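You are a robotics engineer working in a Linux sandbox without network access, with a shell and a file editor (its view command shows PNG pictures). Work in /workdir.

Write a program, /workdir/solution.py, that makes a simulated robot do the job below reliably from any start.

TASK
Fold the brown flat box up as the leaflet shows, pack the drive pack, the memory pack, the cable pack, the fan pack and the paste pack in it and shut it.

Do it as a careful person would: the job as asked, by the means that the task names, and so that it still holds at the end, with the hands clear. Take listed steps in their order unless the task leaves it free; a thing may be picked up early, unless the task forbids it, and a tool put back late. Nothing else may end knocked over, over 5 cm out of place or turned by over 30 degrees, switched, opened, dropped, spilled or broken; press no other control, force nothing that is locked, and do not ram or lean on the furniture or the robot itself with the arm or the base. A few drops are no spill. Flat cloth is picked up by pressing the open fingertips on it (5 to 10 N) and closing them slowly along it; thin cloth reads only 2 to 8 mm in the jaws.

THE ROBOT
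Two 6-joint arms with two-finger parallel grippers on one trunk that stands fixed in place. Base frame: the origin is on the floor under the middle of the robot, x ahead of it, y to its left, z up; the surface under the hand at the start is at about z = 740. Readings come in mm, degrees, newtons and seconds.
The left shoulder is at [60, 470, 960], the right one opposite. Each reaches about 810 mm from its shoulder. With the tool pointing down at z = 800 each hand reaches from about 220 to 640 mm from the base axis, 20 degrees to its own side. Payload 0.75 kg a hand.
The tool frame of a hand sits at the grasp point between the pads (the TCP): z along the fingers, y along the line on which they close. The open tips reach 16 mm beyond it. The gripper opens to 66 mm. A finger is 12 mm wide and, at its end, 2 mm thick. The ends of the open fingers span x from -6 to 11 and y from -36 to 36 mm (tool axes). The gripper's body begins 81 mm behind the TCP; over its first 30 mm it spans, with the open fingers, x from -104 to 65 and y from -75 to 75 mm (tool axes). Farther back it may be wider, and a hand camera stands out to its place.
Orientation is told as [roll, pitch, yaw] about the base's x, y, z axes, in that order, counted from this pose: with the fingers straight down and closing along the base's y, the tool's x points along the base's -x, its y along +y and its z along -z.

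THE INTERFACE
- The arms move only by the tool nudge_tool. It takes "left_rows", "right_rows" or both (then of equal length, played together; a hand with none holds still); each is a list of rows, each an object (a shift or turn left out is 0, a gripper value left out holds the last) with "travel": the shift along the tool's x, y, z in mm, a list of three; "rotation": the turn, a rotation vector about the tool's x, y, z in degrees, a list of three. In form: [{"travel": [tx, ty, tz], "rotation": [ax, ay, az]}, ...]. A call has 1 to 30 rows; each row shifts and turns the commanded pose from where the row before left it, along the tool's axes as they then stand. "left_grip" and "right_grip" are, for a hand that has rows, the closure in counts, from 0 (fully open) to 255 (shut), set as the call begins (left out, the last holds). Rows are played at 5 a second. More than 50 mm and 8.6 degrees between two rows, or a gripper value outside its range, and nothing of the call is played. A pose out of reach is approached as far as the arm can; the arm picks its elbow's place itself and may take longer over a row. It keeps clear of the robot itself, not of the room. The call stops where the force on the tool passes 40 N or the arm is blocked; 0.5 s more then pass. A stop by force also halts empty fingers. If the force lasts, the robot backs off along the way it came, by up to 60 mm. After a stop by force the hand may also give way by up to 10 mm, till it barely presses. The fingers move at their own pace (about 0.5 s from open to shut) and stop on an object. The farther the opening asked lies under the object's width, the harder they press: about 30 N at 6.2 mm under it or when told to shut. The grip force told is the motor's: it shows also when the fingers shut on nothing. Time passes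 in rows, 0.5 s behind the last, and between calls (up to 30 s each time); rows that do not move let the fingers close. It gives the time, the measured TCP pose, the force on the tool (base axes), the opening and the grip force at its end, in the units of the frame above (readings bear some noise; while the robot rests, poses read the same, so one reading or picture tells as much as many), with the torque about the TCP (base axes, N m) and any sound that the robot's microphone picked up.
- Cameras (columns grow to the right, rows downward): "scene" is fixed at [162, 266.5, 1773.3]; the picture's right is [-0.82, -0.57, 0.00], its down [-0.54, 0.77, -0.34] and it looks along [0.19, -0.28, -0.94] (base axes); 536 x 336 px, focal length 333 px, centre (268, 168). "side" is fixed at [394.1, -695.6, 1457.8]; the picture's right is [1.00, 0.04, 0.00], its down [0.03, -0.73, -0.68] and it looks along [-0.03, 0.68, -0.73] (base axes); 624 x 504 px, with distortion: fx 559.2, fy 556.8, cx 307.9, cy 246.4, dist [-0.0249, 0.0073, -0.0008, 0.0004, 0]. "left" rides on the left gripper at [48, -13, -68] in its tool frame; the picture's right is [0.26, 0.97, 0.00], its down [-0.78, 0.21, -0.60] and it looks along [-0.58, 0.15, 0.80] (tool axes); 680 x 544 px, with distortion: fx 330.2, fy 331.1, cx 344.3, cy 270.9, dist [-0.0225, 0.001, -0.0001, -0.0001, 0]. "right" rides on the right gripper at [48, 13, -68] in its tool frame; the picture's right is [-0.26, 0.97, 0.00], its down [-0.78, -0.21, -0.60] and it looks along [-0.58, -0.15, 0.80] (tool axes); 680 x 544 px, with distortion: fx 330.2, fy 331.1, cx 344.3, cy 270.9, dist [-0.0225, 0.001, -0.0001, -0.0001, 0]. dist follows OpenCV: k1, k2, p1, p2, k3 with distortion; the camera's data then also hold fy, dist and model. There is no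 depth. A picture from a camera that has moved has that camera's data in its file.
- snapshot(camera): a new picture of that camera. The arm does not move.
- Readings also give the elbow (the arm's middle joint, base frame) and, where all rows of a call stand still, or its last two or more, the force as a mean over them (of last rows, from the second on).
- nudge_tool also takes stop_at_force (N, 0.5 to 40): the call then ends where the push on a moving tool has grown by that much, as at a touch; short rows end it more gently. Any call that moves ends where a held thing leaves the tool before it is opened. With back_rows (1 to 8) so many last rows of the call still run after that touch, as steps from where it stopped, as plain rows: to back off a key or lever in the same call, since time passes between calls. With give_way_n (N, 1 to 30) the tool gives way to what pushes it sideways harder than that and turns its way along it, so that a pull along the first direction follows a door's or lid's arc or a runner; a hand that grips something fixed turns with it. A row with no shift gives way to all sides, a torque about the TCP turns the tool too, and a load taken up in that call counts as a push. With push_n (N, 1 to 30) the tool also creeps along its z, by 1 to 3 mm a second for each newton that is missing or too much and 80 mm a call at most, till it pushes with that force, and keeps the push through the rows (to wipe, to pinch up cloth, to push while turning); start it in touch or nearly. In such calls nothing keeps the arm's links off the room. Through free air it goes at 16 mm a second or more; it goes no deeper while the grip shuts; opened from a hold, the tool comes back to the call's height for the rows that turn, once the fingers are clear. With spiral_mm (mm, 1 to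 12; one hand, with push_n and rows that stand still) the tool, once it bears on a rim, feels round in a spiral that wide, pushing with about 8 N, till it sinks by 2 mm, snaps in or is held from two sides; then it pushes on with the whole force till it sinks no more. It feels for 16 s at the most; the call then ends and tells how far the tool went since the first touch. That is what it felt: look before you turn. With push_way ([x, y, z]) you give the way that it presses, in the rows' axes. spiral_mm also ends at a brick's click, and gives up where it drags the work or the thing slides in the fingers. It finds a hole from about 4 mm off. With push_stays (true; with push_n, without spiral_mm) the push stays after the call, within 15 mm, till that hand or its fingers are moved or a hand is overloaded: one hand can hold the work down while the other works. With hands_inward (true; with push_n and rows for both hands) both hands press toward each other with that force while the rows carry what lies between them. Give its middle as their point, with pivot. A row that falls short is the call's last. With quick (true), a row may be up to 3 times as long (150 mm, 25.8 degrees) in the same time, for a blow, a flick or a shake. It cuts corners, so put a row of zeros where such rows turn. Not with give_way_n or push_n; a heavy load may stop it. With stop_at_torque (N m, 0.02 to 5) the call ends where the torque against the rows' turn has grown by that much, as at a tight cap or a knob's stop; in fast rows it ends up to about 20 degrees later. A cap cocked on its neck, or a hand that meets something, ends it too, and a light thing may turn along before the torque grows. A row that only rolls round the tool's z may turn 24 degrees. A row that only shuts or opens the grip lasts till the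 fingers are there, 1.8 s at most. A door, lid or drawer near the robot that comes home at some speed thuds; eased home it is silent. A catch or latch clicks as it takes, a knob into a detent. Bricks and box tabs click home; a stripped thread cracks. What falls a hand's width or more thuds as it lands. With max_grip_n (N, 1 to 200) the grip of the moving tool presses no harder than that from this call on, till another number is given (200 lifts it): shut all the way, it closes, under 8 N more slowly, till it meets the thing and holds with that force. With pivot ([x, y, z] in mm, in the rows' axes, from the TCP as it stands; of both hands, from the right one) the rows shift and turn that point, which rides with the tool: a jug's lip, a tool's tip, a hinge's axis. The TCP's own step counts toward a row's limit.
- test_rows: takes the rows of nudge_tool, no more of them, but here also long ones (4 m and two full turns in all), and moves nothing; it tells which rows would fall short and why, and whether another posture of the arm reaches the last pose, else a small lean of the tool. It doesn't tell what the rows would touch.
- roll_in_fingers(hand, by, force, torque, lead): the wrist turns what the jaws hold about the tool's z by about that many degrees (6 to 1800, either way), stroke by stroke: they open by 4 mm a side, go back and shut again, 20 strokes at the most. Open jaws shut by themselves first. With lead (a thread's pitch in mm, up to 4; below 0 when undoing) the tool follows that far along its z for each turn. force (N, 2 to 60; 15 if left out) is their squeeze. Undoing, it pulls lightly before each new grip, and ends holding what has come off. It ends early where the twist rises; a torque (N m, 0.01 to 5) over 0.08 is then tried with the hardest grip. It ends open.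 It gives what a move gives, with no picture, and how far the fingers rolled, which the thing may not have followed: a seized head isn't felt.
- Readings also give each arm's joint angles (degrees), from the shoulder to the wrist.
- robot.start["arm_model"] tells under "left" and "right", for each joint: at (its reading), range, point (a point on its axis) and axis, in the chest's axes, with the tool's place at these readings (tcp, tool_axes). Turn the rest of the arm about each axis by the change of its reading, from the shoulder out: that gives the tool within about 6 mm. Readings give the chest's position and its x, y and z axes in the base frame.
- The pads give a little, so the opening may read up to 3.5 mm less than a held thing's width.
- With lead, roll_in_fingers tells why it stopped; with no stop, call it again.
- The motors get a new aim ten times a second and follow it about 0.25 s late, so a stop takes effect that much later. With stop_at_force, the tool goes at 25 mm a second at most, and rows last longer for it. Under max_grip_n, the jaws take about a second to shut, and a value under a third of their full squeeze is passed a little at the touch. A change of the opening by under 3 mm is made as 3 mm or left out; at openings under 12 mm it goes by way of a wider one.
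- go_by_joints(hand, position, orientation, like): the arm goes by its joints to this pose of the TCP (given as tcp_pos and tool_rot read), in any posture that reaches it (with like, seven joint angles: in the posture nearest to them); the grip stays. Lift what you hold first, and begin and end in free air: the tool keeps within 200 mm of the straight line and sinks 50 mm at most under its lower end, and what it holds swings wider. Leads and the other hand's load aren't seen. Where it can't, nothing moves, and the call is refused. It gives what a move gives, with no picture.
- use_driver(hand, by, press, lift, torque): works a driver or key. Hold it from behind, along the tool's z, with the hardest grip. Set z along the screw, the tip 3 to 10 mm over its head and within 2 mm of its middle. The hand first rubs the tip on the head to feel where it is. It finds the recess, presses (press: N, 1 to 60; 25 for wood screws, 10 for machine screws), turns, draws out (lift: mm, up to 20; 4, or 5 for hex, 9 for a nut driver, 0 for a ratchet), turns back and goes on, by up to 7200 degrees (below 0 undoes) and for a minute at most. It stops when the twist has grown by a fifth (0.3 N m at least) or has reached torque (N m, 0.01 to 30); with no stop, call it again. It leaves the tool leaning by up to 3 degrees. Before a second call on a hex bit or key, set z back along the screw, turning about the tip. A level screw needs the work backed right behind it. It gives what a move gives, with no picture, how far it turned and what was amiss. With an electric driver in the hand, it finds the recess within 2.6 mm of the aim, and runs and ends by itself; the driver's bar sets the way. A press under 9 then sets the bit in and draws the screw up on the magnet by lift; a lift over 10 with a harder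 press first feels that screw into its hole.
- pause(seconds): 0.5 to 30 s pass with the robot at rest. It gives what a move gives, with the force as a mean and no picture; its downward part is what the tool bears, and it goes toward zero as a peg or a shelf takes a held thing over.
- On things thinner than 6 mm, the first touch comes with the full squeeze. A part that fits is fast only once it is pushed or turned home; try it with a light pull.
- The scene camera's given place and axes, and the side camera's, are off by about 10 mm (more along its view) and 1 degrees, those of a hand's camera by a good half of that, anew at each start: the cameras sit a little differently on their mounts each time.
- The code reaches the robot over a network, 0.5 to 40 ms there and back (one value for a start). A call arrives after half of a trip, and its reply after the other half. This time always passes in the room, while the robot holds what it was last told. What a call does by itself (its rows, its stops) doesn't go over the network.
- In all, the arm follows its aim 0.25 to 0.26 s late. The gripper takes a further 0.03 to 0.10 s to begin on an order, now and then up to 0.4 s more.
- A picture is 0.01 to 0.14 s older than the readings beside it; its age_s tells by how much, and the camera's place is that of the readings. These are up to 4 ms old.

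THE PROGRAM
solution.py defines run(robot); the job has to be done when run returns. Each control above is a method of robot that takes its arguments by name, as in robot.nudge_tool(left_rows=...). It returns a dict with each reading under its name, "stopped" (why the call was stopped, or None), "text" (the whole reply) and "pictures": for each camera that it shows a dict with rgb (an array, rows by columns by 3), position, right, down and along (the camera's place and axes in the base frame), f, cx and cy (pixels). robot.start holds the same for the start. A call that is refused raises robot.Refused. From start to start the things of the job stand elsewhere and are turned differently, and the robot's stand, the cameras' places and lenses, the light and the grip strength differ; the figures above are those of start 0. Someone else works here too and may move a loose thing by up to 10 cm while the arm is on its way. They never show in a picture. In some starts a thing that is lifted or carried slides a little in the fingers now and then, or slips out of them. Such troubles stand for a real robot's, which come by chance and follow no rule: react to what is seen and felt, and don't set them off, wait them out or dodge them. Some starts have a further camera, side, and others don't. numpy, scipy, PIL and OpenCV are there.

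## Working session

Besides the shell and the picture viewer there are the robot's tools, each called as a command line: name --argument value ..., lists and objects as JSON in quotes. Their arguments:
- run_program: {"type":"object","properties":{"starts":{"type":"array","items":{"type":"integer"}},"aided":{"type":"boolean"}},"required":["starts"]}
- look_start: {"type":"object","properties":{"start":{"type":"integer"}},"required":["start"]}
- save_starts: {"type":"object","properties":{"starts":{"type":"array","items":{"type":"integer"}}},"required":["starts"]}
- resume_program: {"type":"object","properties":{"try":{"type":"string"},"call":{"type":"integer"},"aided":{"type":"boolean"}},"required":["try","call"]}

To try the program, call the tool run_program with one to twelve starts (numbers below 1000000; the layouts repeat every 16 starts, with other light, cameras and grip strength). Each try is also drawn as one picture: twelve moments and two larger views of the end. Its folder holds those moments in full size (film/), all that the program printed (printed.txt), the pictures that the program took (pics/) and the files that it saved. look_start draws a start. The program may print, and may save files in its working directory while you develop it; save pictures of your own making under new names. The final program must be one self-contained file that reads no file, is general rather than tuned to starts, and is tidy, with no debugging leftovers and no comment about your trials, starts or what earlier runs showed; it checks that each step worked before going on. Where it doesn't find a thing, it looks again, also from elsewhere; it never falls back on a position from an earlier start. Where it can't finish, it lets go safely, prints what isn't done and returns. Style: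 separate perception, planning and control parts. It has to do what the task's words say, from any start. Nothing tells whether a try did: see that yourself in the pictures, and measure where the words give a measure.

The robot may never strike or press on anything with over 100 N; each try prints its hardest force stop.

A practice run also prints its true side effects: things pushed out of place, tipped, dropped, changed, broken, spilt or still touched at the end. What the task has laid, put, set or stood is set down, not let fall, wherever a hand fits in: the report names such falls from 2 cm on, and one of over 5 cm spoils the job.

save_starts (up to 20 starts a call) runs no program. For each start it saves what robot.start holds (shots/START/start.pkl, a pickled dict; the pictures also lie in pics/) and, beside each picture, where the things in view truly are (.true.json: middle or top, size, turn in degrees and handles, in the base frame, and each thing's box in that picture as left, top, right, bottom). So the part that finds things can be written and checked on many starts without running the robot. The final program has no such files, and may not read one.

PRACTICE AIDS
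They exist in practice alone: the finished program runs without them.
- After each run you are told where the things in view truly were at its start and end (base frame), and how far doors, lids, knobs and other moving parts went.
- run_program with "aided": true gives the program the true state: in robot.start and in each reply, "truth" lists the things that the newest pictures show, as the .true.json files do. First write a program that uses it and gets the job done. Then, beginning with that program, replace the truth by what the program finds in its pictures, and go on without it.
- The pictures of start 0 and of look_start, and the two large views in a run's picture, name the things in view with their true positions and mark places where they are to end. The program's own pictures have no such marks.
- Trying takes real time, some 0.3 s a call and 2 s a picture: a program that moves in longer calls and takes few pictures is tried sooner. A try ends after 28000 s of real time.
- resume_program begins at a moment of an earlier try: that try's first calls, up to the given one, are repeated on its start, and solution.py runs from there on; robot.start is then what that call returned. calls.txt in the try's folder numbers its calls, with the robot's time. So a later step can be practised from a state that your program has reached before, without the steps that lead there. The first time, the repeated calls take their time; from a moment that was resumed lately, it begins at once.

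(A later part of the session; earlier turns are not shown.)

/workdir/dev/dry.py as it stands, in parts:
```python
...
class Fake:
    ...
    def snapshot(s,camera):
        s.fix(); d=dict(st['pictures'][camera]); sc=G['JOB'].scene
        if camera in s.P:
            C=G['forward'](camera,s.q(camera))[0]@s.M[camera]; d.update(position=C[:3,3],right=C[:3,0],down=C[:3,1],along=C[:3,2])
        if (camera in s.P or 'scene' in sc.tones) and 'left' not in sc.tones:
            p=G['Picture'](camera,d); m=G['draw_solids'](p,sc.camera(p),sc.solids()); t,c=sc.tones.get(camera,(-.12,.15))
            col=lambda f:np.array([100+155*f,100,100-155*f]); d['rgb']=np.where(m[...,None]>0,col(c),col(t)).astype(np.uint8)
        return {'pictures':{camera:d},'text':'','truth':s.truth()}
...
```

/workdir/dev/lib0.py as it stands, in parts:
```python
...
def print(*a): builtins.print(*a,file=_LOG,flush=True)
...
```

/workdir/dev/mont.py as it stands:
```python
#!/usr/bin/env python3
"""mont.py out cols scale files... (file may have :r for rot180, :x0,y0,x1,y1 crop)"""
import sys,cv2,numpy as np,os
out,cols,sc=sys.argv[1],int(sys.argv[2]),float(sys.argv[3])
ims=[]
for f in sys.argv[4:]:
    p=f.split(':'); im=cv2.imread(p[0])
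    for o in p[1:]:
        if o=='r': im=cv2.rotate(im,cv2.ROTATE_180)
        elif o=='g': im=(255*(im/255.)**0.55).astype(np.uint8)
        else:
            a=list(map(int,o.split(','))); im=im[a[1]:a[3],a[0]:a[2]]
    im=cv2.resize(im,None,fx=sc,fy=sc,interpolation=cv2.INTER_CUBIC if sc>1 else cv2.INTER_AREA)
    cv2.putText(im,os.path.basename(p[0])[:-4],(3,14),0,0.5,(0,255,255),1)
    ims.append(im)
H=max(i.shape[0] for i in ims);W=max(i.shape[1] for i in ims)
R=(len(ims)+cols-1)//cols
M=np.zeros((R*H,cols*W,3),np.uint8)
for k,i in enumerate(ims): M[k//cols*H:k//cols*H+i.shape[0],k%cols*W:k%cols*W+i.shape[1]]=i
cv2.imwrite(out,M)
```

```bash
cd /workdir/runs/071_start207/pics && python3 /workdir/dev/mont.py /tmp/m1.png 3 0.75 151_scene.png 152_left.png 153_right.png 173_scene.png 174_left.png 175_right.png 177_scene.png 178_left.png 179_right.png; cat /workdir/src/c_plan.py
```

```text
# ============================================================ planning

PLATFORM_X, PLATFORM_Z = 180.0, 833.0             # the front and top of the robot's stand
STRETCHED = 28.0                                  # the elbow's angle from which on the arm presses well
PINCH = 44.0                                      # the opening with which a hand comes down over a wall
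ROOMY = 20.0                                      # more room than this is of no use
# Balls (x, y, z, radius) that cover the gripper's body, and one finger of the shut hand.
BODY_BALLS = np.array([(x, y, z, 6) for x in (-30, 22) for y in (-69, 69) for z in (-86, -104)]
                      + [(52, y, -88, 16) for y in (-13, 13)] + [(-84, 0, -118, 30), (-50, 0, -125, 22)]
                      + [(-8, y, -97, 22) for y in (-40, 0, 40)] + [(0, 0, -145, 38), (0, 0, -195, 38)], float)
FINGER_BALLS = np.array([(4, 1, 11, 5), (3, 3, 0, 8), (2, 6, -16, 12), (-2, 9, -36, 16), (-8, 8, -58, 20)], float)
FINGERS = 2 * len(FINGER_BALLS)
# Corners of the two shut fingers, from their tips back.
STICK = np.array([(x, side * (2 + 0.4 * depth), 16 - depth) for depth in range(0, 60, 8) for side in (1, -1)
                  for x in (-1 - 0.37 * depth, 9 + 0.21 * depth)])


def balls(hand, pose, joints, opening=WIDEST):
    """Rows of centre and radius for balls round the fingers, the gripper and the forearm."""
    _, _, points = forward(hand, joints)
    finger = FINGER_BALLS + [0, (opening or 0) / 2, 0, 0]
    own = np.vstack([finger, finger * [1, -1, 1, 1], BODY_BALLS])
    forearm = [(*(points[3] + share * (points[2] - points[3])), 36) for share in (0.2, 0.4, 0.6, 0.8)]
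    return np.vstack([np.column_stack([apply(pose, own[:, :3]), own[:, 3]]), forearm])


def gap(first, second):
    return (cdist(first[:, :3], second[:, :3]) - first[:, 3:] - second[:, 3]).min()


def other_hand(hand):
    return HANDS[hand == "left"]


def tool_pose(point, along, across, at=TIP):
    """The pose with the tool's point `at` on `point`, its fingers pointing `along` and closing `across`."""
    axes = aligned(along, np.asarray(across, float))
    return rigid(np.asarray(point, float) - axes @ at, axes)


def facing(point, along, heading):
    """The pose with the fingertips at `point` and the hand's camera looking toward a compass heading."""
    return tool_pose(point, along, (-sin(heading), cos(heading), 0))


def moved(pose, shift):
    return rigid(shift) @ pose


def backed(pose, distance):
    """The pose drawn back along the fingers."""
    return pose @ rigid((0, 0, -distance))


def parked(hand):
    side = -MIRROR[hand]
    return facing((290, 400 * side, TABLE + 230), -Z, -50 * side)


def joint_path(hand, start, end, count):
    """Poses on the way with the joints turning evenly, lifted to be no lower than the straight line."""
    first, last = solve(hand, start), solve(hand, end)
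    poses = []
    for share in np.arange(1, count) / count:
        pose = forward(hand, first + share * (last - first))[0]
        lifted = moved(pose, Z * max(0.0, start[2, 3] + share * (end[2, 3] - start[2, 3]) - pose[2, 3]))
        poses.append(pose if solve(hand, lifted) is None else lifted)
    return poses + [end]


def passed_through(paths):
    """The poses {hand: pose} that the hands have, a finger's width apart, on their way along these paths."""
    for leg in range(len(paths[HANDS[0]]) - 1):
        count = math.ceil(max(np.dot(apart(*path[leg:leg + 2]), (1, 1.5)) for path in paths.values()) / 30)
        for share in (np.arange(count) + 1) / count:
            yield {hand: between(*path[leg:leg + 2], share) for hand, path in paths.items()}


class Plan:
    """Poses that a hand is to pass through, how much they are disliked, and the choices that led to them."""

    def __init__(self, hand, poses, penalty=0.0, opening=WIDEST, **choices):
        self.hand, self.poses, self.penalty, self.opening = hand, poses, penalty, opening
        self.room = None
        vars(self).update(choices)

    @property
    def score(self):
        return self.room - self.penalty

    def balls(self):
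        return np.vstack([balls(self.hand, pose, solve(self.hand, pose), self.opening) for pose in self.poses])


def required(plan):
    if plan is None:
        raise Failed("there is no room for the hands")
    return plan


class Space:
    """Where the hands may be: within reach, and clear of the table, the stand, standing things and each other."""

    def __init__(self, scene, frame=None, angles=None, without=()):
        self.scene = scene
        self.frame = scene.frame if frame is None else frame
        self.angles = {**scene.angles, **(angles or {})}
        self.panels = fold(self.frame, self.angles)
        points = np.vstack([apply(self.panels[name], SURFACE[name]) for name in PANELS if name not in without]
                           + [scene.obstacles(without)])
        points = points[points[:, 2] > TABLE + 9]
        self.things = cKDTree(points) if len(points) else None

    def hinge(self, name):
        return hinge_frame(self.panels[PANELS[name][0]], name)

    def room(self, hand, pose, opening=WIDEST, other=None, berth=3.0):
        """The least margin (about mm) that this pose leaves; with no opening given, the fingers may touch things."""
        joints = solve(hand, pose)
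        if joints is None:
            return -100.0
        readings = joints - self.scene.joint_errors(hand)
        margin = 2 * min((readings - JOINT_RANGE[0]).min(), (JOINT_RANGE[1] - readings).min())
        margin = min(margin, 0.8 * (joints[2] - STRETCHED))
        if margin < 0:
            return margin
        own = balls(hand, pose, joints, opening)
        if hand in self.scene.carried:
            own = np.vstack([own, *([*apply(pose, (x, 0, 8)), 28] for x in (-26, 4, 34))])
        table = (own[FINGERS:, 2] - own[FINGERS:, 3]).min() - TABLE - 4
        stand = (np.maximum(own[:, 0] - PLATFORM_X, own[:, 2] - PLATFORM_Z) - own[:, 3]).min() - 16
        margin = min(margin, 3 * table, stand)
        if self.things is not None:
            checked = own[FINGERS:] if opening is None else own
            margin = min(margin, 2 * ((self.things.query(checked[:, :3])[0] - checked[:, 3]).min() - berth))
        return margin if other is None else min(margin, gap(own, other) - 20)

    def fits(self, plan, other=None):
        plan.room = ROOMY
        for pose in plan.poses:
            plan.room = min(plan.room, self.room(plan.hand, pose, plan.opening, other))
            if plan.room < 0:
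                return False
        wrists = np.array([solve(plan.hand, pose)[3:] for pose in plan.poses])
        return np.abs(np.diff(wrists, axis=0)).max(initial=0) < 120

    def best(self, plans, other=None):
        """The plan with the most room for its penalty, or None if none fits."""
        best = None
        for plan in sorted(plans, key=lambda plan: plan.penalty):
            if best is not None and ROOMY - plan.penalty <= best.score:
                break
            if self.fits(plan, other) and (best is None or plan.score > best.score):
                best = plan
        return best

    def fitting(self, plans):
        return sorted(filter(self.fits, plans), key=lambda plan: -plan.score)

    def arch(self, hand, stations, height):
        """A path through these poses with the joints turning evenly, lifted to this height where the arm can."""
        def lifted(pose):
            rises = np.linspace(max(0.0, TABLE + height - pose[2, 3]), 0, 6)
            higher = (moved(pose, Z * rise) for rise in rises)
            return next((raised for raised in higher if self.room(hand, raised) > 8), pose)

        way = [pose for start, end in zip(stations, stations[1:]) for pose in joint_path(hand, start, end, 6)]
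        return [stations[0], *map(lifted, [stations[0], *way]), stations[-1]]

    def room_along(self, paths, openings):
        """The least margin on these paths; things get a wider berth the farther a hand is from its path's ends."""
        least = ROOMY
        for poses in passed_through(paths):
            joints = {hand: solve(hand, pose) for hand, pose in poses.items()}
            if any(angles is None for angles in joints.values()):
                return -np.inf
            own = {hand: balls(hand, pose, joints[hand], openings[hand]) for hand, pose in poses.items()}
            for hand, pose in poses.items():
                away = min(np.dot(apart(pose, paths[hand][end]), (1, 0.5)) for end in (0, -1))
                if away > 15:
                    berth = min(0.3 * away - 8, 22)
                    least = min(least, self.room(hand, pose, openings[hand], own[other_hand(hand)], berth))
        return least

    def route(self, starts, ends, openings):
        """Paths {hand: poses} of equal length on which the hands get to their ends through free air."""
        def choices():
            yield {hand: [starts[hand], *joint_path(hand, starts[hand], end, 4)] for hand, end in ends.items()}
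            for detour, height in itertools.product((0, 1), (150, 220, 300)):
                paths = {hand: self.arch(hand, [starts[hand], *[parked(hand)] * detour, end], height)
                         for hand, end in ends.items()}
                yield paths
                for first in ends if len(ends) == 2 and height == 220 else ():
                    yield {hand: path + path[-1:] * len(path) if hand == first else path[:1] * len(path) + path
                           for hand, path in paths.items()}

        tried = []
        for paths in choices():
            resting = {hand: [start] * max(map(len, paths.values())) for hand, start in starts.items()}
            tried.append((self.room_along({**resting, **paths}, openings), paths))
            if tried[-1][0] >= 6:
                break
        else: ROUTE(self, starts, ends, openings, [room for room, _ in tried])  # DEV
        return max(tried, key=by_score)[1]


def paired(plans, holds, cost=lambda plan, hold: 0.0):
    """The best of these fitting plans beside which the other hand can take one of the fitting holds."""
    best, best_score = None, -np.inf
    for plan, hold in itertools.product(plans, holds):
        penalty = plan.penalty + hold.penalty + cost(plan, hold)
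        if hold.hand != plan.hand and plan.room + hold.room - penalty > best_score:
            room = gap(plan.balls, hold.balls) - 20
            score = min(plan.room, room) + min(hold.room, room) - penalty
            if room > 0 and score > best_score:
                best, best_score = (plan, hold), score
    if best is None:
        return None
    best[0].hold, best[0].worth = best[1], best_score
    return best[0]


def pressing_plans(hands, spots):
    """Ways to press the shut fingers on one of these (point, penalty), leaning back toward the shoulder."""
    plans = []
    for hand, (point, penalty), lean, swing, roll in itertools.product(
            hands, spots, (12, 25, 37, 48), (0, -25, 25, -50, 50), (0, 90, 180, 270)):
        way = rotation(Z * swing) @ unit((point - SHOULDER[hand]) * [1, 1, 0])
        axes = aligned(way * sin(lean) - Z * cos(lean), np.cross(Z, way)) @ rotation(Z * roll)
        pose = rigid(point - Z * ((STICK - TIP) @ axes[2]).min() - axes @ TIP, axes)
        plans.append(Plan(hand, [pose, moved(pose, Z * 75)], penalty + 0.15 * lean + 0.03 * abs(swing), 0.0,
                          wall=None, point=point))
    return plans


def pinching_plans(hands, space, walls, bite=30.0):
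    """Ways to take one of these walls between the fingers, if it stands."""
    plans = []
    for hand, wall, along, lean, flip in itertools.product(
            hands, walls, (0, -25, 25, -50, 50, -62, 62), range(-45, 46, 15), (1, -1)):
        if space.angles[wall] > 62 and abs(along) < HALF_WIDTH[kind(wall)] - 10:
            axes = aligned(rotation(Z * lean) @ -X, Z * flip)
            upright = space.hinge(wall) @ (rigid(X * -3.3) @ turn(Y, -90) if wall == "front" else turn(Y, -87))
            pose = upright @ rigid((LENGTH[kind(wall)] - bite + 5 * abs(sin(lean)), along, 0) - axes @ TIP, axes)
            plans.append(Plan(hand, [pose, moved(pose, Z * 70)], 0.08 * abs(lean) + 0.03 * abs(along), PINCH,
                              wall=wall, point=apply(pose, TIP)))
    return plans


def hinge_frame(parent_pose, name):
    """A frame amid a panel's crease: x leads into the flat panel, y along the crease, z off its inner face."""
    _, point, way, _ = PANELS[name]
    return parent_pose @ rigid((*point, CARD / 2), np.column_stack([(*way, 0), np.cross(Z, (*way, 0)), Z]))


def hinge_force(hinge, angle, inward=0.0, onward=0.0):
    """A force toward the crease and one that folds the panel on, in the base frame."""
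    return hinge[:3, :3] @ rotation(Y * -angle) @ [-inward, 0, onward]


class Scoop:
    """One finger, the outer (1) or the inner (-1), set to work on a panel whose crease is level."""

    def __init__(self, along, lean, flip, finger=1):
        self.along, self.lean, self.flip, self.finger = along, lean, flip, finger

    def contact(self, opening=WIDEST):
        return TIP + Y * self.flip * self.finger * opening / 2

    def at(self, hinge, radius, angle, above=0.0, tilt=6.0, opening=WIDEST):
        """The fingertip so far from the crease, where the panel lies when folded by this angle."""
        axes = rotation(Y * tilt) @ aligned(rotation(X * self.lean) @ -Z, X * self.flip)
        height = radius * sin(angle) + above + 4.5 * abs(sin(self.lean)) - CARD / 2
        return hinge @ rigid((radius * cos(angle), self.along, height) - axes @ self.contact(opening), axes)


def against_ear(space, name, angle, axes, clear=0.0):
    """The pose in which the shut fingers, coming from above, just touch an ear that is folded by this angle."""
    ear = hinge_frame(space.panels[PANELS[name][0]], name) @ turn(Y, -angle)
    up = ear[:3, 1] * np.sign(ear[2, 1])
    tip = ear[:3, 3] + 42 * ear[:3, 0]
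    tip += up * (TABLE + 13 - tip[2]) / up[2]
    corners = (STICK - TIP) @ axes.T
    reach = (corners[corners[:, 2] < 44] @ ear[:3, 2]).max()
    return rigid(tip - unit(ear[:3, 2] * [1, 1, 0]) * (reach + CARD / 2 + clear) - axes @ TIP, axes)
```

View /tmp/m1.png

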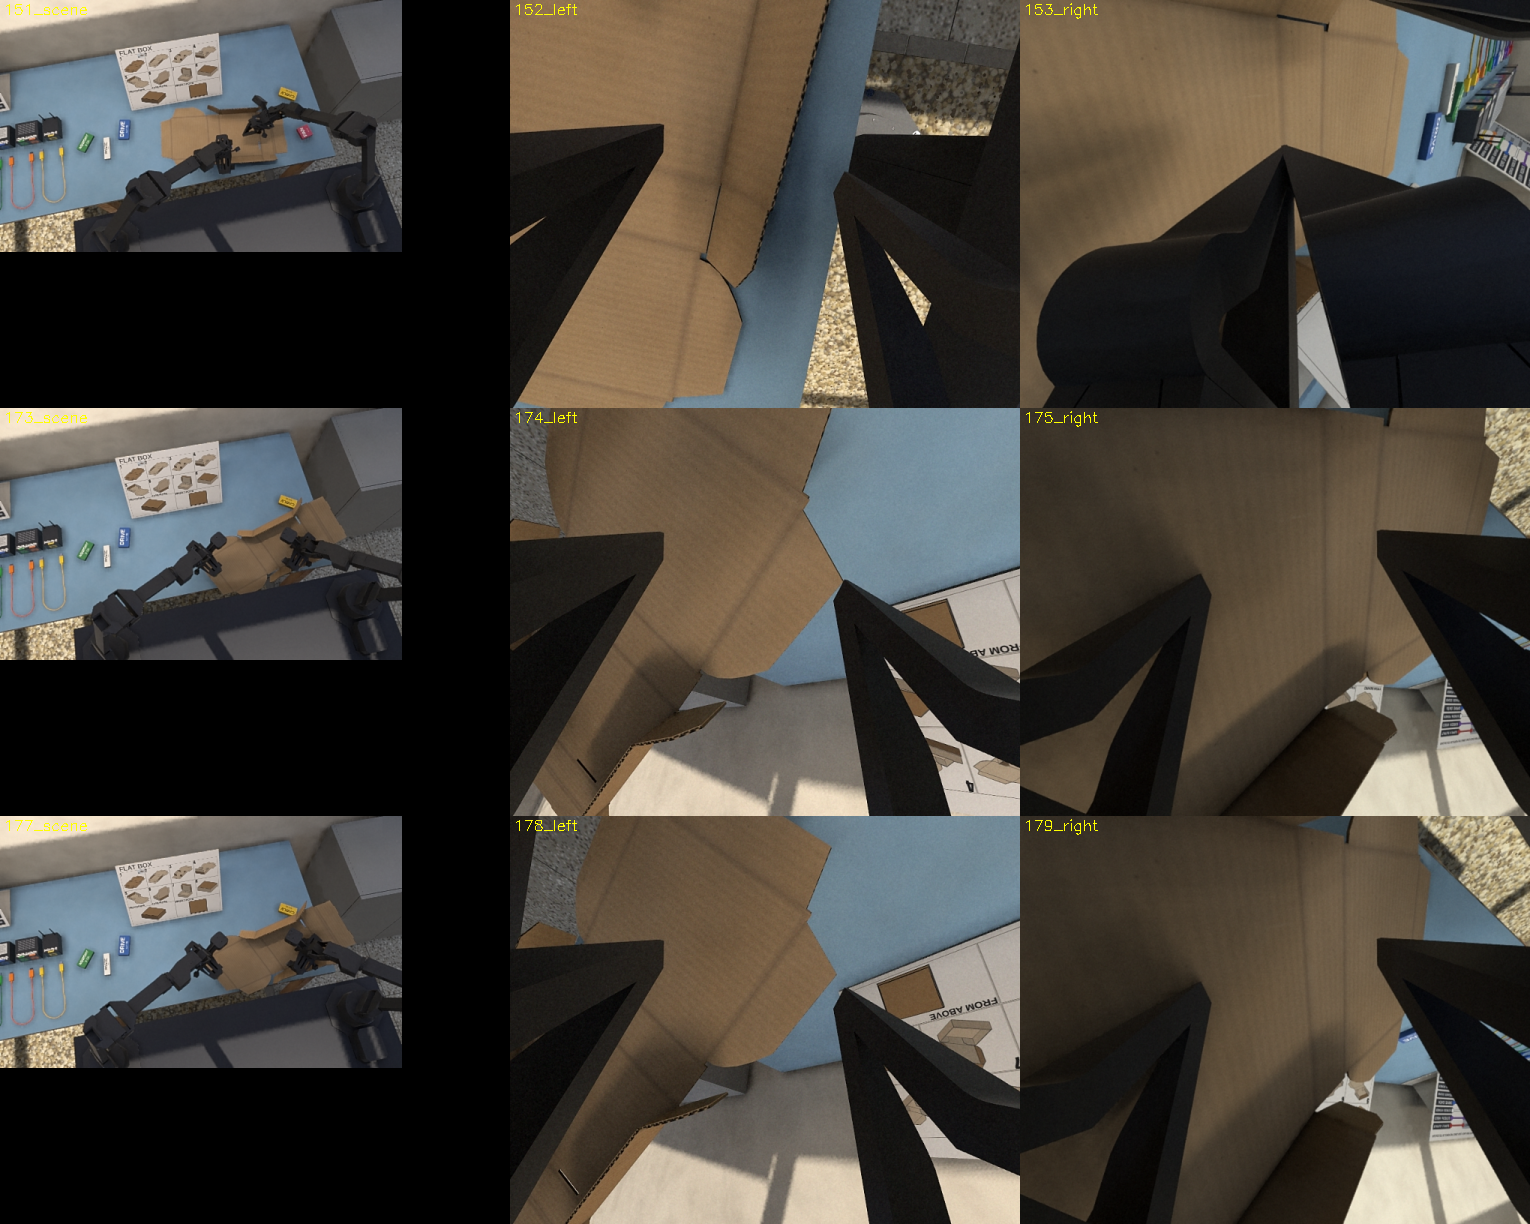

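```bash
cd /workdir/runs/071_start207/pics && python3 /workdir/dev/mont.py /tmp/m1.png 2 3 160_scene.png:250,100,510,280:g 173_scene.png:250,100,510,280:g 177_scene.png:250,100,510,280:g 181_scene.png:250,100,510,280:g; cat /workdir/dev/y1.py; cat /workdir/dev/y3.py; cat /workdir/dev/mk.py | cut -c1-200; cat /workdir/dev/lg.sh
```

```text
_at=Job.attempt
Job.attempt=lambda s,title,most: _at(s,title,min(most,4))
def main(j):
    try: j.work_through(); log('DONE',SPY.clock,SPY.n,SPY.pics)
    except GivenUp as e: log('GIVEN UP',e)
def main(j):
    j.doubtful=None
    try: j.go_on()
    except Failed as e: log('FAILED',e)
import sys,glob,base64,pickle
src=''.join(open(f).read() for f in sorted(glob.glob('/workdir/src/[a-y]_*.py')))
R=None
if len(sys.argv)>2:
    d=glob.glob(f'/workdir/runs/{sys.argv[2]}*/')[0]; raw=open(d+f'ck_{sys.argv[3]}.pkl','rb').read(); R=base64.b64encode(raw); print('resume',d,pickle.loads(raw)[0])
out=src+open('/workdir/dev/harness.py').read()+f'\nRESUME={R!r}\n'+open('/workdir/dev/'+sys.argv[1]).read()
compile(out,'solution.py','exec'); open('/workdir/solution.py','w').write(out)
#!/bin/bash
# lg.sh [n] [pattern]: the log of the newest n runs, shortened
for d in $(ls -dt /workdir/runs/*/ | head -${1:-1} | sort); do echo "== $(basename $d)"; grep -E "${2:-.}" $d/log.txt | grep -v -E "${3:-est-true|^CK|holding}" | sed -E "s/; the commanded pose is now the measured one//; s/\(the readings are from after the stop\)//; s/, 74[123], /,/; s/ (bwall|lid|[-+]wing|back)=-?[12]( |$)/ /g; s/  +/ /g" | cut -c1-${W:-170}; done
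```

View /tmp/m1.png

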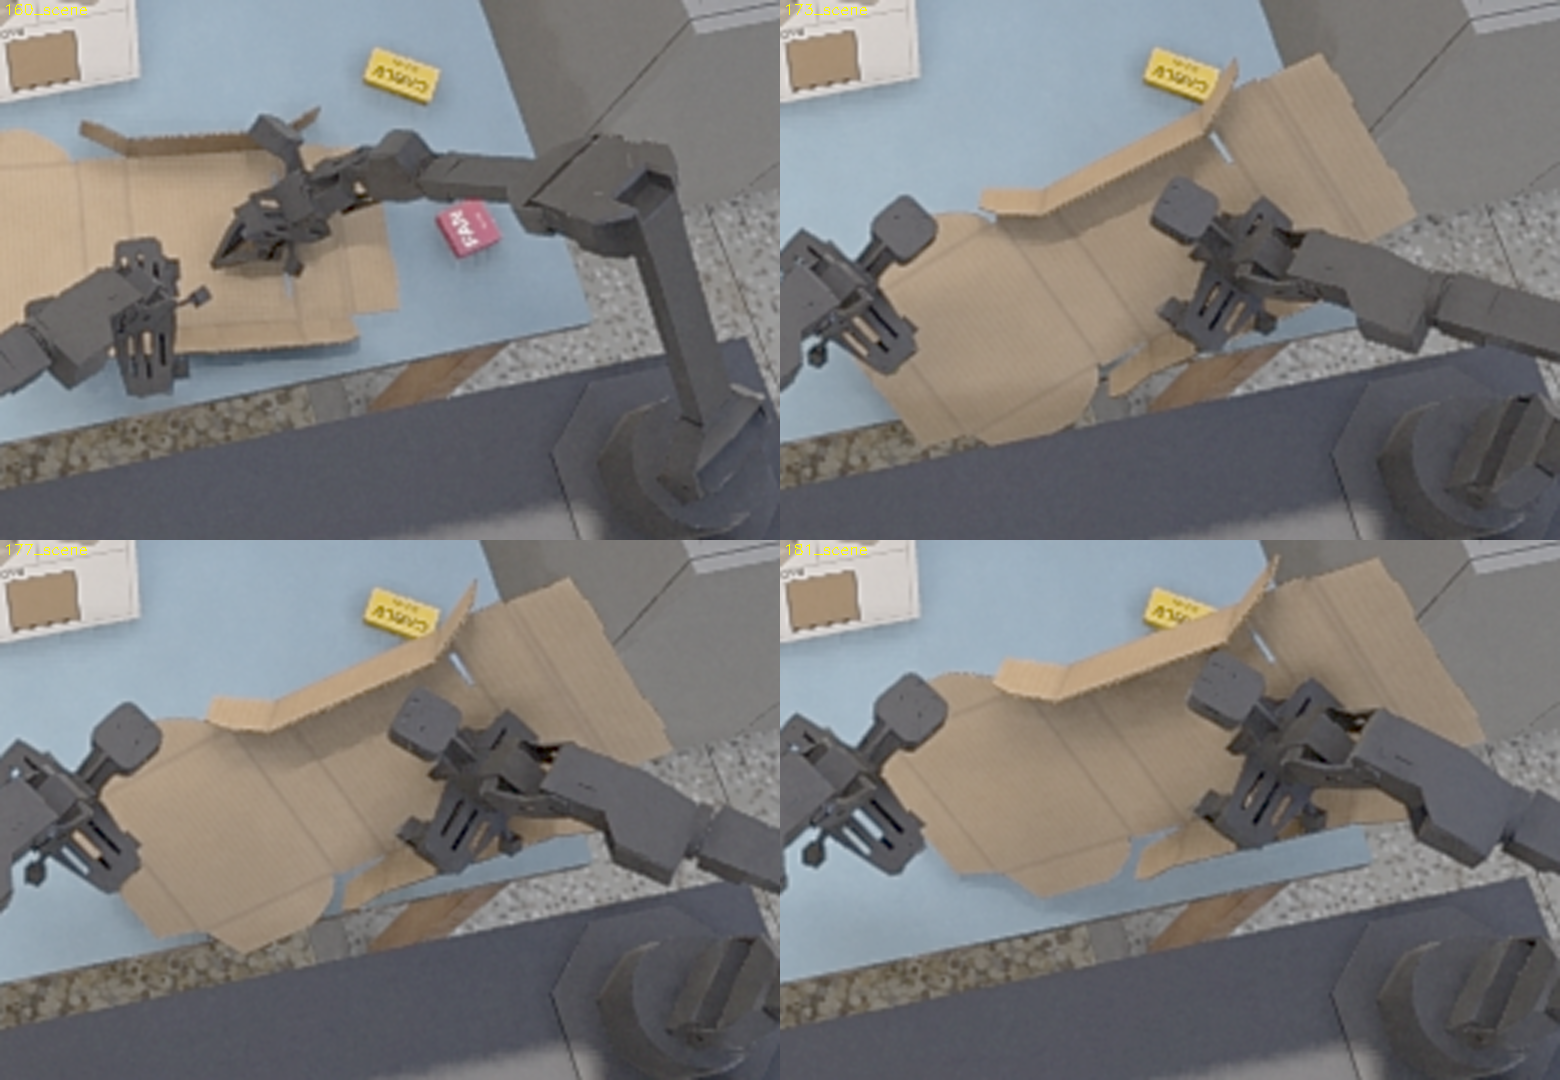

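```bash
cd /workdir && cut -c1-260 dev/harness.py
```

```text
import pickle,base64,builtins,copy,traceback
np.set_printoptions(precision=1,suppress=True,linewidth=200)
_LOG=open('log.txt','w')
def log(*a): builtins.print(*[round(float(x),1) if isinstance(x,(float,np.floating)) else x for x in a],file=_LOG,flush=True)
_SH={'brown flat box ':'','left ':'-','right ':'+','front ':'f','back ':'b','lid wing':'wing','lid flap':'flap',' ':''}
def _short(n):
    for a,c in _SH.items(): n=n.replace(a,c)
    return n
class Spy:
    def __init__(s,r,n=0): s.r=r; s.start=r.start; s.Refused=r.Refused; s.n=n; s.truth=r.start.get('truth'); s.clock=0; s.pics=0; s.seen=[]; s.raw=[]
    def __getattr__(s,k):
        def f(**kw):
            o=getattr(s.r,k)(**kw); s.n+=1; s.truth=o.get('truth',s.truth); s.clock=o.get('clock',s.clock)
            if k!='snapshot':
                ex=[l[:230] for l in o['text'].split('\n') if not l.startswith(('clock','left_','right_','chest','left joints','right joints','stops so far'))]
                if ex: log('  !!',s.n,ex)
            else:
                s.pics+=1; c=kw['camera']; d=dict(o['pictures'][c]); d['rgb']=cv2.imencode('.png',np.asarray(d['rgb'],np.uint8))[1]; s.seen=s.seen[-5:]+[o.get('truth')]; s.raw=s.raw[-5:]+[(c,d)]
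            return o
        return f
SPY=None;JOB=None
def T(tag='',only=None):
    if not SPY.truth: log(f'[{SPY.n}]',tag); return {}
    D={t['name']:t for t in SPY.truth}; x=D.get('brown flat box')
    log(f'[{SPY.n}]',tag,(*map(round,x['centre']),round(x['yaw']),x['tilt']) if x else None,' '.join(f"{_short(n)}={t['now']:.0f}" for n,t in sorted(D.items()) if 'now' in t and abs(t['now'])>.5))
    return D
def S(h,at=TIP):
    a=JOB.arms[h]; F=JOB.scene.frame; r=JOB.arms.reply
    log('     ',h[0],'tip',apply(inverse(F)@a.pose,at),'err',F[:3,:3].T@(apply(a.pose,at)-apply(a.goal,at)),'rot',F[:3,:3].T@rotation_vector(a.pose[:3,:3]@a.goal[:3,:3].T),'F',np.round(F[:3,:3].T@r[h+'_force']).astype(int),'w',r[h+'_grip_width'],r[h+'_gripper_
def TF():
    x={t['name']:t for t in SPY.truth or []}.get('brown flat box'); return JOB.scene.frame if x is None else box_frame(*x['centre'][:2],x['yaw'])
def N(tag,plan,hinge):
    h=plan.hand; A=JOB.arms; H=TF()@inverse(JOB.scene.frame)@hinge; t=apply(inverse(H)@A[h].pose,A[h].contact); f=H[:3,:3].T@A.reply[h+'_force']
    T('%s tip(r%.0f,%.0f° y%.0f) F%.0f,%.0f w%.0f/%.0f |'%(tag,np.hypot(t[0],t[2]),math.degrees(math.atan2(t[2],t[0])),t[1],f[0],f[2],A.opening(h),A.reply[h+'_gripper_force']))
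def B(tag=''):
    s=JOB.scene; log('      est',tag,s.place,' '.join(f'{n}={a:.0f}' for n,a in s.angles.items() if abs(a)>1))
def CK(name):
    JOB.arms.robot=None; pickle.dump((SPY.n,_state(JOB)),open(f'ck_{name}.pkl','wb')); JOB.arms.robot=SPY; log('CK',name,SPY.n)
def _state(j):
    return dict(job={k:v for k,v in vars(j).items() if k not in('scene','arms','first_picture')},scene=vars(j.scene),arms={k:v for k,v in vars(j.arms).items() if k not in('scene','robot','arm')},arm={h:{k:v for k,v in vars(j.arms[h]).items() if k!='scene'} for
def begin(robot):
    global SPY,JOB
    if RESUME is None:
        SPY=Spy(robot); JOB=Job(SPY); return JOB
    n,st=pickle.loads(base64.b64decode(RESUME)); SPY=Spy(robot,n); j=JOB=Job.__new__(Job); vars(j).update(st['job'])
    j.scene=Scene.__new__(Scene); vars(j.scene).update(st['scene']); j.arms=Arms.__new__(Arms); vars(j.arms).update(st['arms'],scene=j.scene,robot=SPY,arm={})
    for h in HANDS: a=j.arms.arm[h]=Arm(h,j.scene); vars(a).update(st['arm'][h])
    return j
def run(robot):
    j=begin(robot)
    try: main(j)
    except Exception: log(traceback.format_exc()[-900:])
def verbose(j):
    mv=j.arms.move
    def m(paths,*a,**k):
        r=mv(paths,*a,**k); A=j.arms; F=TF(); R=F[:3,:3].T; o=[]
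        if k.get('free'): return r
        for h in paths:
            a=A[h]; p=apply(a.pose,a.contact)
            o.append('%s tip%s err%s want%s F%s'%(h[0],*[str(np.round(x).astype(int).tolist()).replace(' ','') for x in(apply(inverse(F),p),R@(p-apply(a.goal,a.contact)),R@a.force,-R@A.reply[h+'_force'])]))
        T(' '.join(o)); return r
    j.arms.move=m
_TN={'left side':'side-','right side':'side+','left front ear':'front ear-','right front ear':'front ear+','left back ear':'back ear-','right back ear':'back ear+','front wall':'front','wall top':'ridge','inner wall':'inner','back wall':'back','lid':'lid','lid
def true_angles():
    return {_TN[t['name'][15:]]:t['now'] for t in SPY.truth or [] if 'now' in t and t['name'][15:] in _TN}
def sync():
    for n,a in true_angles().items(): JOB.scene.expect_angle(n,a,2)
def todo(j,planner,do,*a):
    p=planner(j.scene,*a)
    if p is None: log('noplan',planner.__name__,a); return
    log('>>',planner.__name__,*a); do(p,*a); j.look_at_box(p.hand,'scene'); B('after'); T('done'); sync()
TRUE={}
def _merge():
    for t in SPY.truth or []: TRUE[t['name']]=t
def PT(name,hand=None):
    t={x['name']:x for x in SPY.truth or []}.get(name+' pack')
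    if t is None: return ''
    if hand: return 'inhand %s tilt %s'%(np.round(apply(inverse(JOB.arms[hand].pose),t['centre'])),t['tilt'])
    return 'true %s %s tilt %s'%(t['centre'],t['yaw'],t['tilt'])
def _true_state(seen):
    D={}
    for tr in seen:
        for t in tr or []: D[t['name']]=t
    b=D.get('brown flat box'); A={_TN[n[15:]]:t['now'] for n,t in D.items() if 'now' in t and n[15:] in _TN}
    return (None if b is None else np.array([*b['centre'][:2],b['yaw']])),A,D
def _dump(j,tag,pictures,doubtful,scene,**more):
    pl,A,D=_true_state(SPY.seen[-len(pictures):])
    pics=[(c,dict(d,in_hand=p.in_hand,arms=p.arms)) for (c,d),p in zip(SPY.raw[-len(pictures):],pictures)]
    pickle.dump(dict(tag=tag,scene={**vars(scene),'bare':None},doubtful=doubtful,place=pl,angles=A,things=D,locked=j.locked,pics=pics,**more),open('d_%04d_%s.pkl'%(SPY.n,tag.split()[0]),'wb'))
    return pl,A
def _err(s,pl): return s.place if pl is None else np.r_[s.place[:2]-pl[:2],wrap(s.place[2]-pl[2])]
def _q(s,pictures):
    m=s.edge_marks(pictures); return 'mf %.3f m %.2f/%d'%(s.misfit(pictures),m.mean() if len(m) else 0,len(m))
def NOTE(j,tag,pictures,trial):
    pl,A=_dump(j,tag,pictures,(),j.scene)
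    log(f'[{SPY.n}]   {tag} est-true' if fits_pictures(trial,pictures,least_mark=-.045) else f'[{SPY.n}] NOFIT',_err(trial,pl),_q(trial,pictures))
def SEE(j,picture,name,near,score,frame):
    _dump(j,'see',[picture],(),j.scene,name=name,near=near); log(f'[{SPY.n}] see',name,'%.2f'%score,place_of(frame),PT(name))
def SURVEY(j,pictures,doubtful,trial,fits):
    pl,A=_dump(j,'survey',pictures,doubtful,j.scene); E=trial.angles
    kin=[k for n in doubtful for k in family(n)]
    log(f'[{SPY.n}] t={SPY.clock:.0f} SURVEY'+('' if fits else ' NOFIT'),np.round(trial.place).astype(int),'e',_err(trial,pl) if pl is not None else '',_q(trial,pictures),' '.join(n.replace('front ear','fe').replace('back ear','be')+'=%.0f'%E[n]+('(%.0f)'%A[n]
def ROUTE(space,starts,ends,openings,rooms):
    log(f'[{SPY.n}]   ROUTE',list(ends),round(max(rooms)))
    if max(rooms)<0: pickle.dump((vars(space.scene),starts,ends,openings),open('r_%04d.pkl'%SPY.n,'wb'))
```

```bash
cd /workdir && cat > dev/peek.py <<'E'
def run(robot):
    r=robot.start
    print({k:r[k] for k in r if k.endswith(('tcp_pos','tool_rot','_force','grip_width'))})
    for c in ('side','left','right','scene'):
        try: o=robot.snapshot(camera=c)
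        except Exception as e: continue
        if c in('side','scene'): print(c,[(t['name'][15:],t['centre'],t.get('yaw'),t.get('tilt')) if 'now' not in t else (t['name'][15:],round(t['now'])) for t in o.get('truth',[]) if t['name'].startswith('brown')])
E
cp dev/peek.py solution.py
```

```text
(no output)
```

resume_program --try "071_start207" --call 149 --aided true

```text
start 207: the program crashed; ended at 256 s after 1 calls; force stops 0; side effects: flat box is still touched; flat box front is still touched; picture: runs/072_start207/film.png
truly, at the start (base frame, mm): brown flat box middle [389.0, -100.0, 741.0], turned -1.0 degrees; drive pack middle [450.0, 342.0, 748.0], turned -125.0 degrees; brown flat box inside top [389.0, -98.0, 743.0], turned -1.0 degrees; memory pack middle [512.0, 554.0, 748.0], turned -124.0 degrees; cable pack middle [561.0, -376.0, 749.0], turned -34.0 degrees; fan pack middle [298.0, -350.0, 749.0], turned -119.0 degrees; paste pack middle [466.0, 464.0, 749.0], turned -94.0 degrees; brown flat box lid flap middle [397.0, 225.0, 741.0], turned to 0.0 degrees (shut 90.0, open 0.0); brown flat box left side middle [261.0, -97.0, 741.0], turned to 0.0 degrees (shut 90.0, open 0.0); brown flat box back wall middle [392.0, 14.0, 741.0], turned to -0.0 degrees (shut 90.0, open 0.0); brown flat box lid middle [394.0, 121.0, 741.0], turned to 0.0 degrees (shut 90.0, open 0.0); brown flat box left lid wing middle [277.0, 128.0, 741.0], turned to 0.0 degrees (shut 90.0, open 0.0); brown flat box left back ear middle [264.0, 16.0, 741.0], turned to 0.0 degrees (shut 90.0, open 0.0); brown flat box front wall middle [386.0, -213.0, 741.0], turned to -0.0 degrees (shut 90.0, open 0.0); brown flat box left front ear middle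 [258.0, -209.0, 741.0], turned to -0.0 degrees (shut 90.0, open 0.0); brown flat box wall top middle [385.0, -243.0, 741.0], turned to -0.0 degrees (shut 90.0, open 0.0)
truly, at the end (base frame, mm): brown flat box middle [412.0, -115.0, 809.0], turned -7.0 degrees; drive pack middle [538.0, 381.0, 748.0], turned -101.0 degrees; brown flat box inside top [413.0, -114.0, 810.0], turned -7.0 degrees; memory pack middle [512.0, 554.0, 748.0], turned -124.0 degrees; cable pack middle [561.0, -376.0, 749.0], turned -34.0 degrees; fan pack middle [368.0, -395.0, 749.0], turned -78.0 degrees; paste pack middle [466.0, 464.0, 749.0], turned -94.0 degrees; brown flat box left back ear middle [316.0, 10.0, 829.0], turned to -15.6 degrees (shut 90.0, open 0.0); brown flat box left side middle [310.0, -101.0, 835.0], turned to 86.6 degrees (shut 90.0, open 0.0); brown flat box front wall middle [398.0, -228.0, 814.0], turned to -0.5 degrees (shut 90.0, open 0.0); brown flat box back wall middle [427.0, -3.0, 804.0], turned to 1.2 degrees (shut 90.0, open 0.0); brown flat box right side middle [513.0, -127.0, 836.0], turned to 89.7 degrees (shut 90.0, open 0.0); brown flat box left front ear middle [288.0, -211.0, 840.0], turned to -15.6 degrees (shut 90.0, open 0.0); brown flat box wall top middle [394.0, -257.0, 815.0], turned to -0.0 degrees (shut 90.0, open 0.0); brown flat box left lid wing middle [324.0, 122.0, 799.0], turned to 0.1 degrees (shut 90.0, open 0.0); brown flat box inner wall middle [391.0, -286.0, 816.0], turned to -0.0 degrees (shut 90.0, open 0.0)
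truly, parts that move: brown flat box lid flap turns from 90 (shut) to 0 (open) degrees: 0 at the start, 0 to 0 on the way, 0 at the end; brown flat box left side turns from 90 (shut) to 0 (open) degrees: 0 at the start, 0 to 148.5 on the way, 86.6 at the end; brown flat box back wall turns from 90 (shut) to 0 (open) degrees: -0 at the start, -0 to 15.3 on the way, 1.2 at the end; brown flat box lid turns from 90 (shut) to 0 (open) degrees: 0 at the start, -1.3 to 0 on the way, -0.9 at the end; brown flat box left lid wing turns from 90 (shut) to 0 (open) degrees: 0 at the start, 0 to 0.1 on the way, 0.1 at the end; brown flat box left back ear turns from 90 (shut) to 0 (open) degrees: 0 at the start, -34.8 to 0 on the way, -15.6 at the end; brown flat box front wall turns from 90 (shut) to 0 (open) degrees: -0 at the start, -0.5 to 1.5 on the way, -0.5 at the end; brown flat box left front ear turns from 90 (shut) to 0 (open) degrees: -0 at the start, -34.9 to -0 on the way, -15.6 at the end
{'left_tcp_pos': [326.5, -31.2, 839.3], 'left_tool_rot': [-6.4, 17.0, 77.4], 'left_force': [0.8, -0.6, -5.1], 'left_grip_width': 65.7, 'left_gripper_force': 0.0, 'right_tcp_pos': [395.7, -124.4, 830.4], 'right_tool_rot': [50.5, 0.2, 4.8], 'right_force': [6.6, 4.2, -5.9], 'right_grip_width': 0.0, 'right_gripper_force': 22.8}
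Traceback (most recent call last):
  File "solution.py", line 7, in run
    if c in('side','scene'): print(c,[(t['name'][15:],t['centre'],t.get('yaw'),t.get('tilt')) if 'now' not in t else (t['name'][15:],round(t['now'])) for t in o.get('truth',[]) if t['name'].startswith('brown')])
                                                      ~^^^^^^^^^^
KeyError: 'centre'
```

```bash
cd /workdir && ls runs/072_start207/pics runs/072_start207/film; sed -i "s/t\['centre'\]/t.get('centre',t.get('top'))/" dev/peek.py; sed -n 60,279p src/a_geom.py
```

```text
runs/072_start207/film:
00_0s.png
01_14s.png
02_35s.png
03_74s.png
04_88s.png
05_100s.png
06_127s.png
07_143s.png
08_165s.png
09_185s.png
10_231s.png
11_256s.png

runs/072_start207/pics:
175_side.json
175_side.png
    return pose


def rotation(vector):
    """The matrix of a rotation vector given in degrees."""
    return cv2.Rodrigues(np.radians(np.asarray(vector, float)))[0]


def rotation_vector(matrix):
    return np.degrees(Rotation.from_matrix(matrix).as_rotvec())


def turn(axis, angle, about=(0, 0, 0)):
    axes = rotation(unit(axis) * angle)
    return rigid(about - axes @ np.asarray(about, float), axes)


def nudged(pose, change):
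    """The pose shifted and turned by a six-vector given in its own axes."""
    return pose @ rigid(change[:3], rotation(change[3:]))


def apply(pose, points):
    return np.asarray(points, float) @ pose[:3, :3].T + pose[:3, 3]


def inverse(pose):
    return rigid(-pose[:3, :3].T @ pose[:3, 3], pose[:3, :3].T)


def between(start, end, share):
    swing = rotation_vector(start[:3, :3].T @ end[:3, :3])
    return rigid(start[:3, 3] + share * (end[:3, 3] - start[:3, 3]), start[:3, :3] @ rotation(share * swing))


def apart(first, second):
    """Distance and angle between two poses."""
    swing = rotation_vector(first[:3, :3].T @ second[:3, :3])
    return np.linalg.norm(first[:3, 3] - second[:3, 3]), np.linalg.norm(swing)


def aligned(along, across):
    """Axes whose z is `along` and whose y lies toward `across`."""
    z = unit(along)
    y = unit(across - z * np.dot(across, z))
    return np.column_stack([np.cross(y, z), y, z])


# ============================================================ the arms

SHOULDER = {"left": np.array([60.0, 470.0, 960.0]), "right": np.array([60.0, -470.0, 960.0])}
MIRROR = {"left": -1.0, "right": 1.0}
UPPER_ARM = np.array([60.0, 0.0, 300.0])
FOREARM = 300.0
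WRIST_TO_TCP = 199.7
JOINT_RANGE = np.array([[-172, -101, 8, -170, 8, -170], [172, 68, 172, 170, 121, 170]], float)
JOINT_STIFFNESS = np.radians([75.0, 265.0, 227.0, 78.0, 80.0, 20.0])       # N m per degree
TOOL_AT_ZERO = np.diag([-1.0, 1.0, -1.0])
TIP = np.array([4.0, 0.0, 16.0])                  # between the fingertips, in the tool frame
WIDEST = 66.0


def forward(hand, joints):
    """The tool's pose, and each joint's axis with a point on it."""
    sign = MIRROR[hand]
    waist = rotation(Z * sign * joints[0])
    upper = waist @ rotation(Y * joints[1])
    fore = upper @ rotation(Y * joints[2])
    rolled = fore @ rotation(Z * sign * joints[3])
    tool = rolled @ rotation(Y * joints[4]) @ rotation(Z * sign * joints[5])
    elbow = SHOULDER[hand] + upper @ UPPER_ARM
    wrist = elbow + FOREARM * fore[:, 2]
    axes = np.array([sign * Z, waist[:, 1], waist[:, 1], sign * fore[:, 2], rolled[:, 1], sign * tool[:, 2]])
    points = np.array([SHOULDER[hand], SHOULDER[hand], elbow, wrist, wrist, wrist])
    return rigid(wrist + WRIST_TO_TCP * tool[:, 2], tool), axes, points


def solve(hand, pose):
    """The joint angles that give this pose of the tool, or None where it is too far."""
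    reach = pose[:3, 3] - WRIST_TO_TCP * pose[:3, 2] - SHOULDER[hand]
    span, upper = np.linalg.norm(reach), np.linalg.norm(UPPER_ARM)
    if not 20 < span < upper + FOREARM - 0.2:
        return None
    heading = math.degrees(math.atan2(reach[1], reach[0]))
    slope = math.degrees(math.acos(reach[2] / span))
    at_shoulder = math.acos((upper ** 2 + span ** 2 - FOREARM ** 2) / (2 * upper * span))
    at_wrist = math.acos((FOREARM ** 2 + span ** 2 - upper ** 2) / (2 * FOREARM * span))
    shoulder = slope - math.degrees(at_shoulder + math.atan2(UPPER_ARM[0], UPPER_ARM[2]))
    dip = slope + math.degrees(at_wrist)
    rest = (rotation(Z * heading) @ rotation(Y * dip)).T @ pose[:3, :3]
    first, pitch, last = np.degrees([math.atan2(rest[1, 2], rest[0, 2]), math.acos(np.clip(rest[2, 2], -1, 1)),
                                     math.atan2(rest[2, 1], -rest[2, 0])])
    sign = MIRROR[hand]
    return np.array([sign * heading, shoulder, dip - shoulder, sign * first, pitch, sign * last])


def within_reach(hand, pose):
    """The pose, drawn toward the shoulder if the arm would be all but straight."""
    reach = pose[:3, 3] - WRIST_TO_TCP * pose[:3, 2] - SHOULDER[hand]
    excess = np.linalg.norm(reach) - (np.linalg.norm(UPPER_ARM) + FOREARM - 2.5)
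    return rigid(-unit(reach) * max(excess, 0.0)) @ pose


def joint_load(hand, joints, force, point):
    """The joint torques (N m) with which the tool exerts this force at this point of its frame."""
    pose, axes, points = forward(hand, joints)
    return np.cross(axes, apply(pose, point) - points) @ force / 1000


def read_pose(reply, hand):
    axes = Rotation.from_euler("xyz", reply[hand + "_tool_rot"], degrees=True).as_matrix()
    return rigid(reply[hand + "_tcp_pos"], axes @ TOOL_AT_ZERO)


# ============================================================ the box
# Its frame lies under the middle of the floor: u runs across, v toward the lid, z up.
# Panels with a + or - in their name lie on that side of u.

CARD = 3.0
SIDE_U, WALL_V, EAR_V, WING_U = 101.5, 86.5, 83.0, 96.0
RIDGE_V, INNER_V, LID_V, FLAP_V = 140.0, 146.5, 140.0, 302.4
LENGTH = {"side": 52.0, "wing": 46.5, "flap": 43.6, "front": 53.5}      # from a panel's crease to its edge
HALF_WIDTH = {"side": 70.0, "wing": 35.0, "flap": 70.0, "front": 80.0}  # how far from its middle it is worked


def box_panels():
    """Each panel's parent, a point on its crease, the way it leads from there, and its flat outline."""
    def both_ways(half):
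        return half + [(-u, v) for u, v in reversed(half)]

    panels = {
        "floor": (None, (0, 0), (0, 1), both_ways([(SIDE_U, -WALL_V), (SIDE_U, WALL_V)])),
        "front": ("floor", (0, -WALL_V), (0, -1), both_ways([(102, -RIDGE_V), (102, -WALL_V)])),
        "ridge": ("front", (0, -RIDGE_V), (0, -1), both_ways([(98.5, -INNER_V), (98.5, -RIDGE_V)])),
        "inner": ("ridge", (0, -INNER_V), (0, -1), both_ways([(96.5, -198), (98.5, -INNER_V)])),
        "back": ("floor", (0, WALL_V), (0, 1), both_ways([(102, WALL_V), (102, LID_V)])),
        "lid": ("back", (0, LID_V), (0, 1), both_ways([(98, LID_V), (99, FLAP_V)])),
        "flap": ("lid", (0, FLAP_V), (0, 1), both_ways([(94, FLAP_V), (82, 346)])),
    }
    for mark, s in (("+", 1), ("-", -1)):
        def placed(outline, along=1):
            return [(s * u, along * v) for u, v in outline][::s * along]

        ear = [(104, EAR_V), (152.5, EAR_V), (152.5, 123), (143, 143), (104, 143)]
        wing = [(WING_U, 145), (108.5, 148), (122, 160), (142.5, 193), (142.5, 280), (WING_U, 298.5)]
        side = [(SIDE_U, -EAR_V), (153.5, -EAR_V), (153.5, EAR_V), (SIDE_U, EAR_V)]
        panels["side" + mark] = ("floor", (s * SIDE_U, 0), (s, 0), placed(side))
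        panels["front ear" + mark] = ("side" + mark, (s * 128, -EAR_V), (0, -1), placed(ear, -1))
        panels["back ear" + mark] = ("side" + mark, (s * 128, EAR_V), (0, 1), placed(ear))
        panels["wing" + mark] = ("lid", (s * WING_U, 236), (s, 0), placed(wing))
    return panels


PANELS = box_panels()
CREASES = list(PANELS)[1:]
SIDES = ("side+", "side-")
# How the creases stand once the front wall's tabs are home, and once the lid is shut.
LOCKED = {"front": 90, "ridge": 79, "inner": 101, "side+": 89, "side-": 89, "front ear+": 90, "front ear-": 90}
SHUT = {"back": 89, "lid": 92, "flap": 87}


def kind(name):
    return name.rstrip("+-")


def twin(name):
    return kind(name) + ("-" if name.endswith("+") else "+")


def family(name):
    """A panel and all that hang on it."""
    return [name] + [kin for child in CREASES if PANELS[child][0] == name for kin in family(child)]


def crease_line(name):
    """A point on a panel's crease and the axis about which it folds, as the blank lies flat."""
    _, point, way, _ = PANELS[name]
    return np.array([*point, CARD / 2]), np.cross([*way, 0], Z)


def fold(frame, angles):
    """For each panel the pose that carries it from its place in the flat blank to where it stands."""
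    poses = {"floor": frame}
    for name in CREASES:
        point, axis = crease_line(name)
        poses[name] = poses[PANELS[name][0]] @ turn(axis, angles[name], point)
    return poses


def box_frame(x, y, yaw):
    return rigid((x, y, TABLE), rotation(Z * yaw))


def heading_of(frame):
    return math.degrees(math.atan2(frame[1, 0], frame[0, 0]))


def slab(name):
    """The corners of a panel, lower face first."""
    return np.array([(u, v, z) for z in (0, CARD) for u, v in PANELS[name][3]], float)


SLABS = {name: slab(name) for name in PANELS}


# ============================================================ the packs and the leaflet
# A pack's frame lies under its middle, with x across it. The leaflet's lies amid its foot, with y along that.

PACKS = {"drive": (46.0, 90.0, 17.0), "memory": (40.0, 82.0, 16.0), "cable": (42.0, 78.0, 18.0),
         "fan": (52.0, 52.0, 18.0), "paste": (24.0, 96.0, 18.0)}
COLUMNS = (-59.0, 0.0, 59.0)      # where across the floor three of them lie, with room for the fingers; two go on top
LEAFLET = np.array([(share * 144, y, share * 260) for share in np.linspace(0, 1, 16)
                    for y in np.linspace(-210, 210, 22)])


def pack_points(name):
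    """Points all over the top of a pack."""
    width, length, height = PACKS[name]
    return np.array([(x, y, height) for x in np.linspace(-width, width, 5) / 2
                     for y in np.linspace(-length, length, 9) / 2])
```

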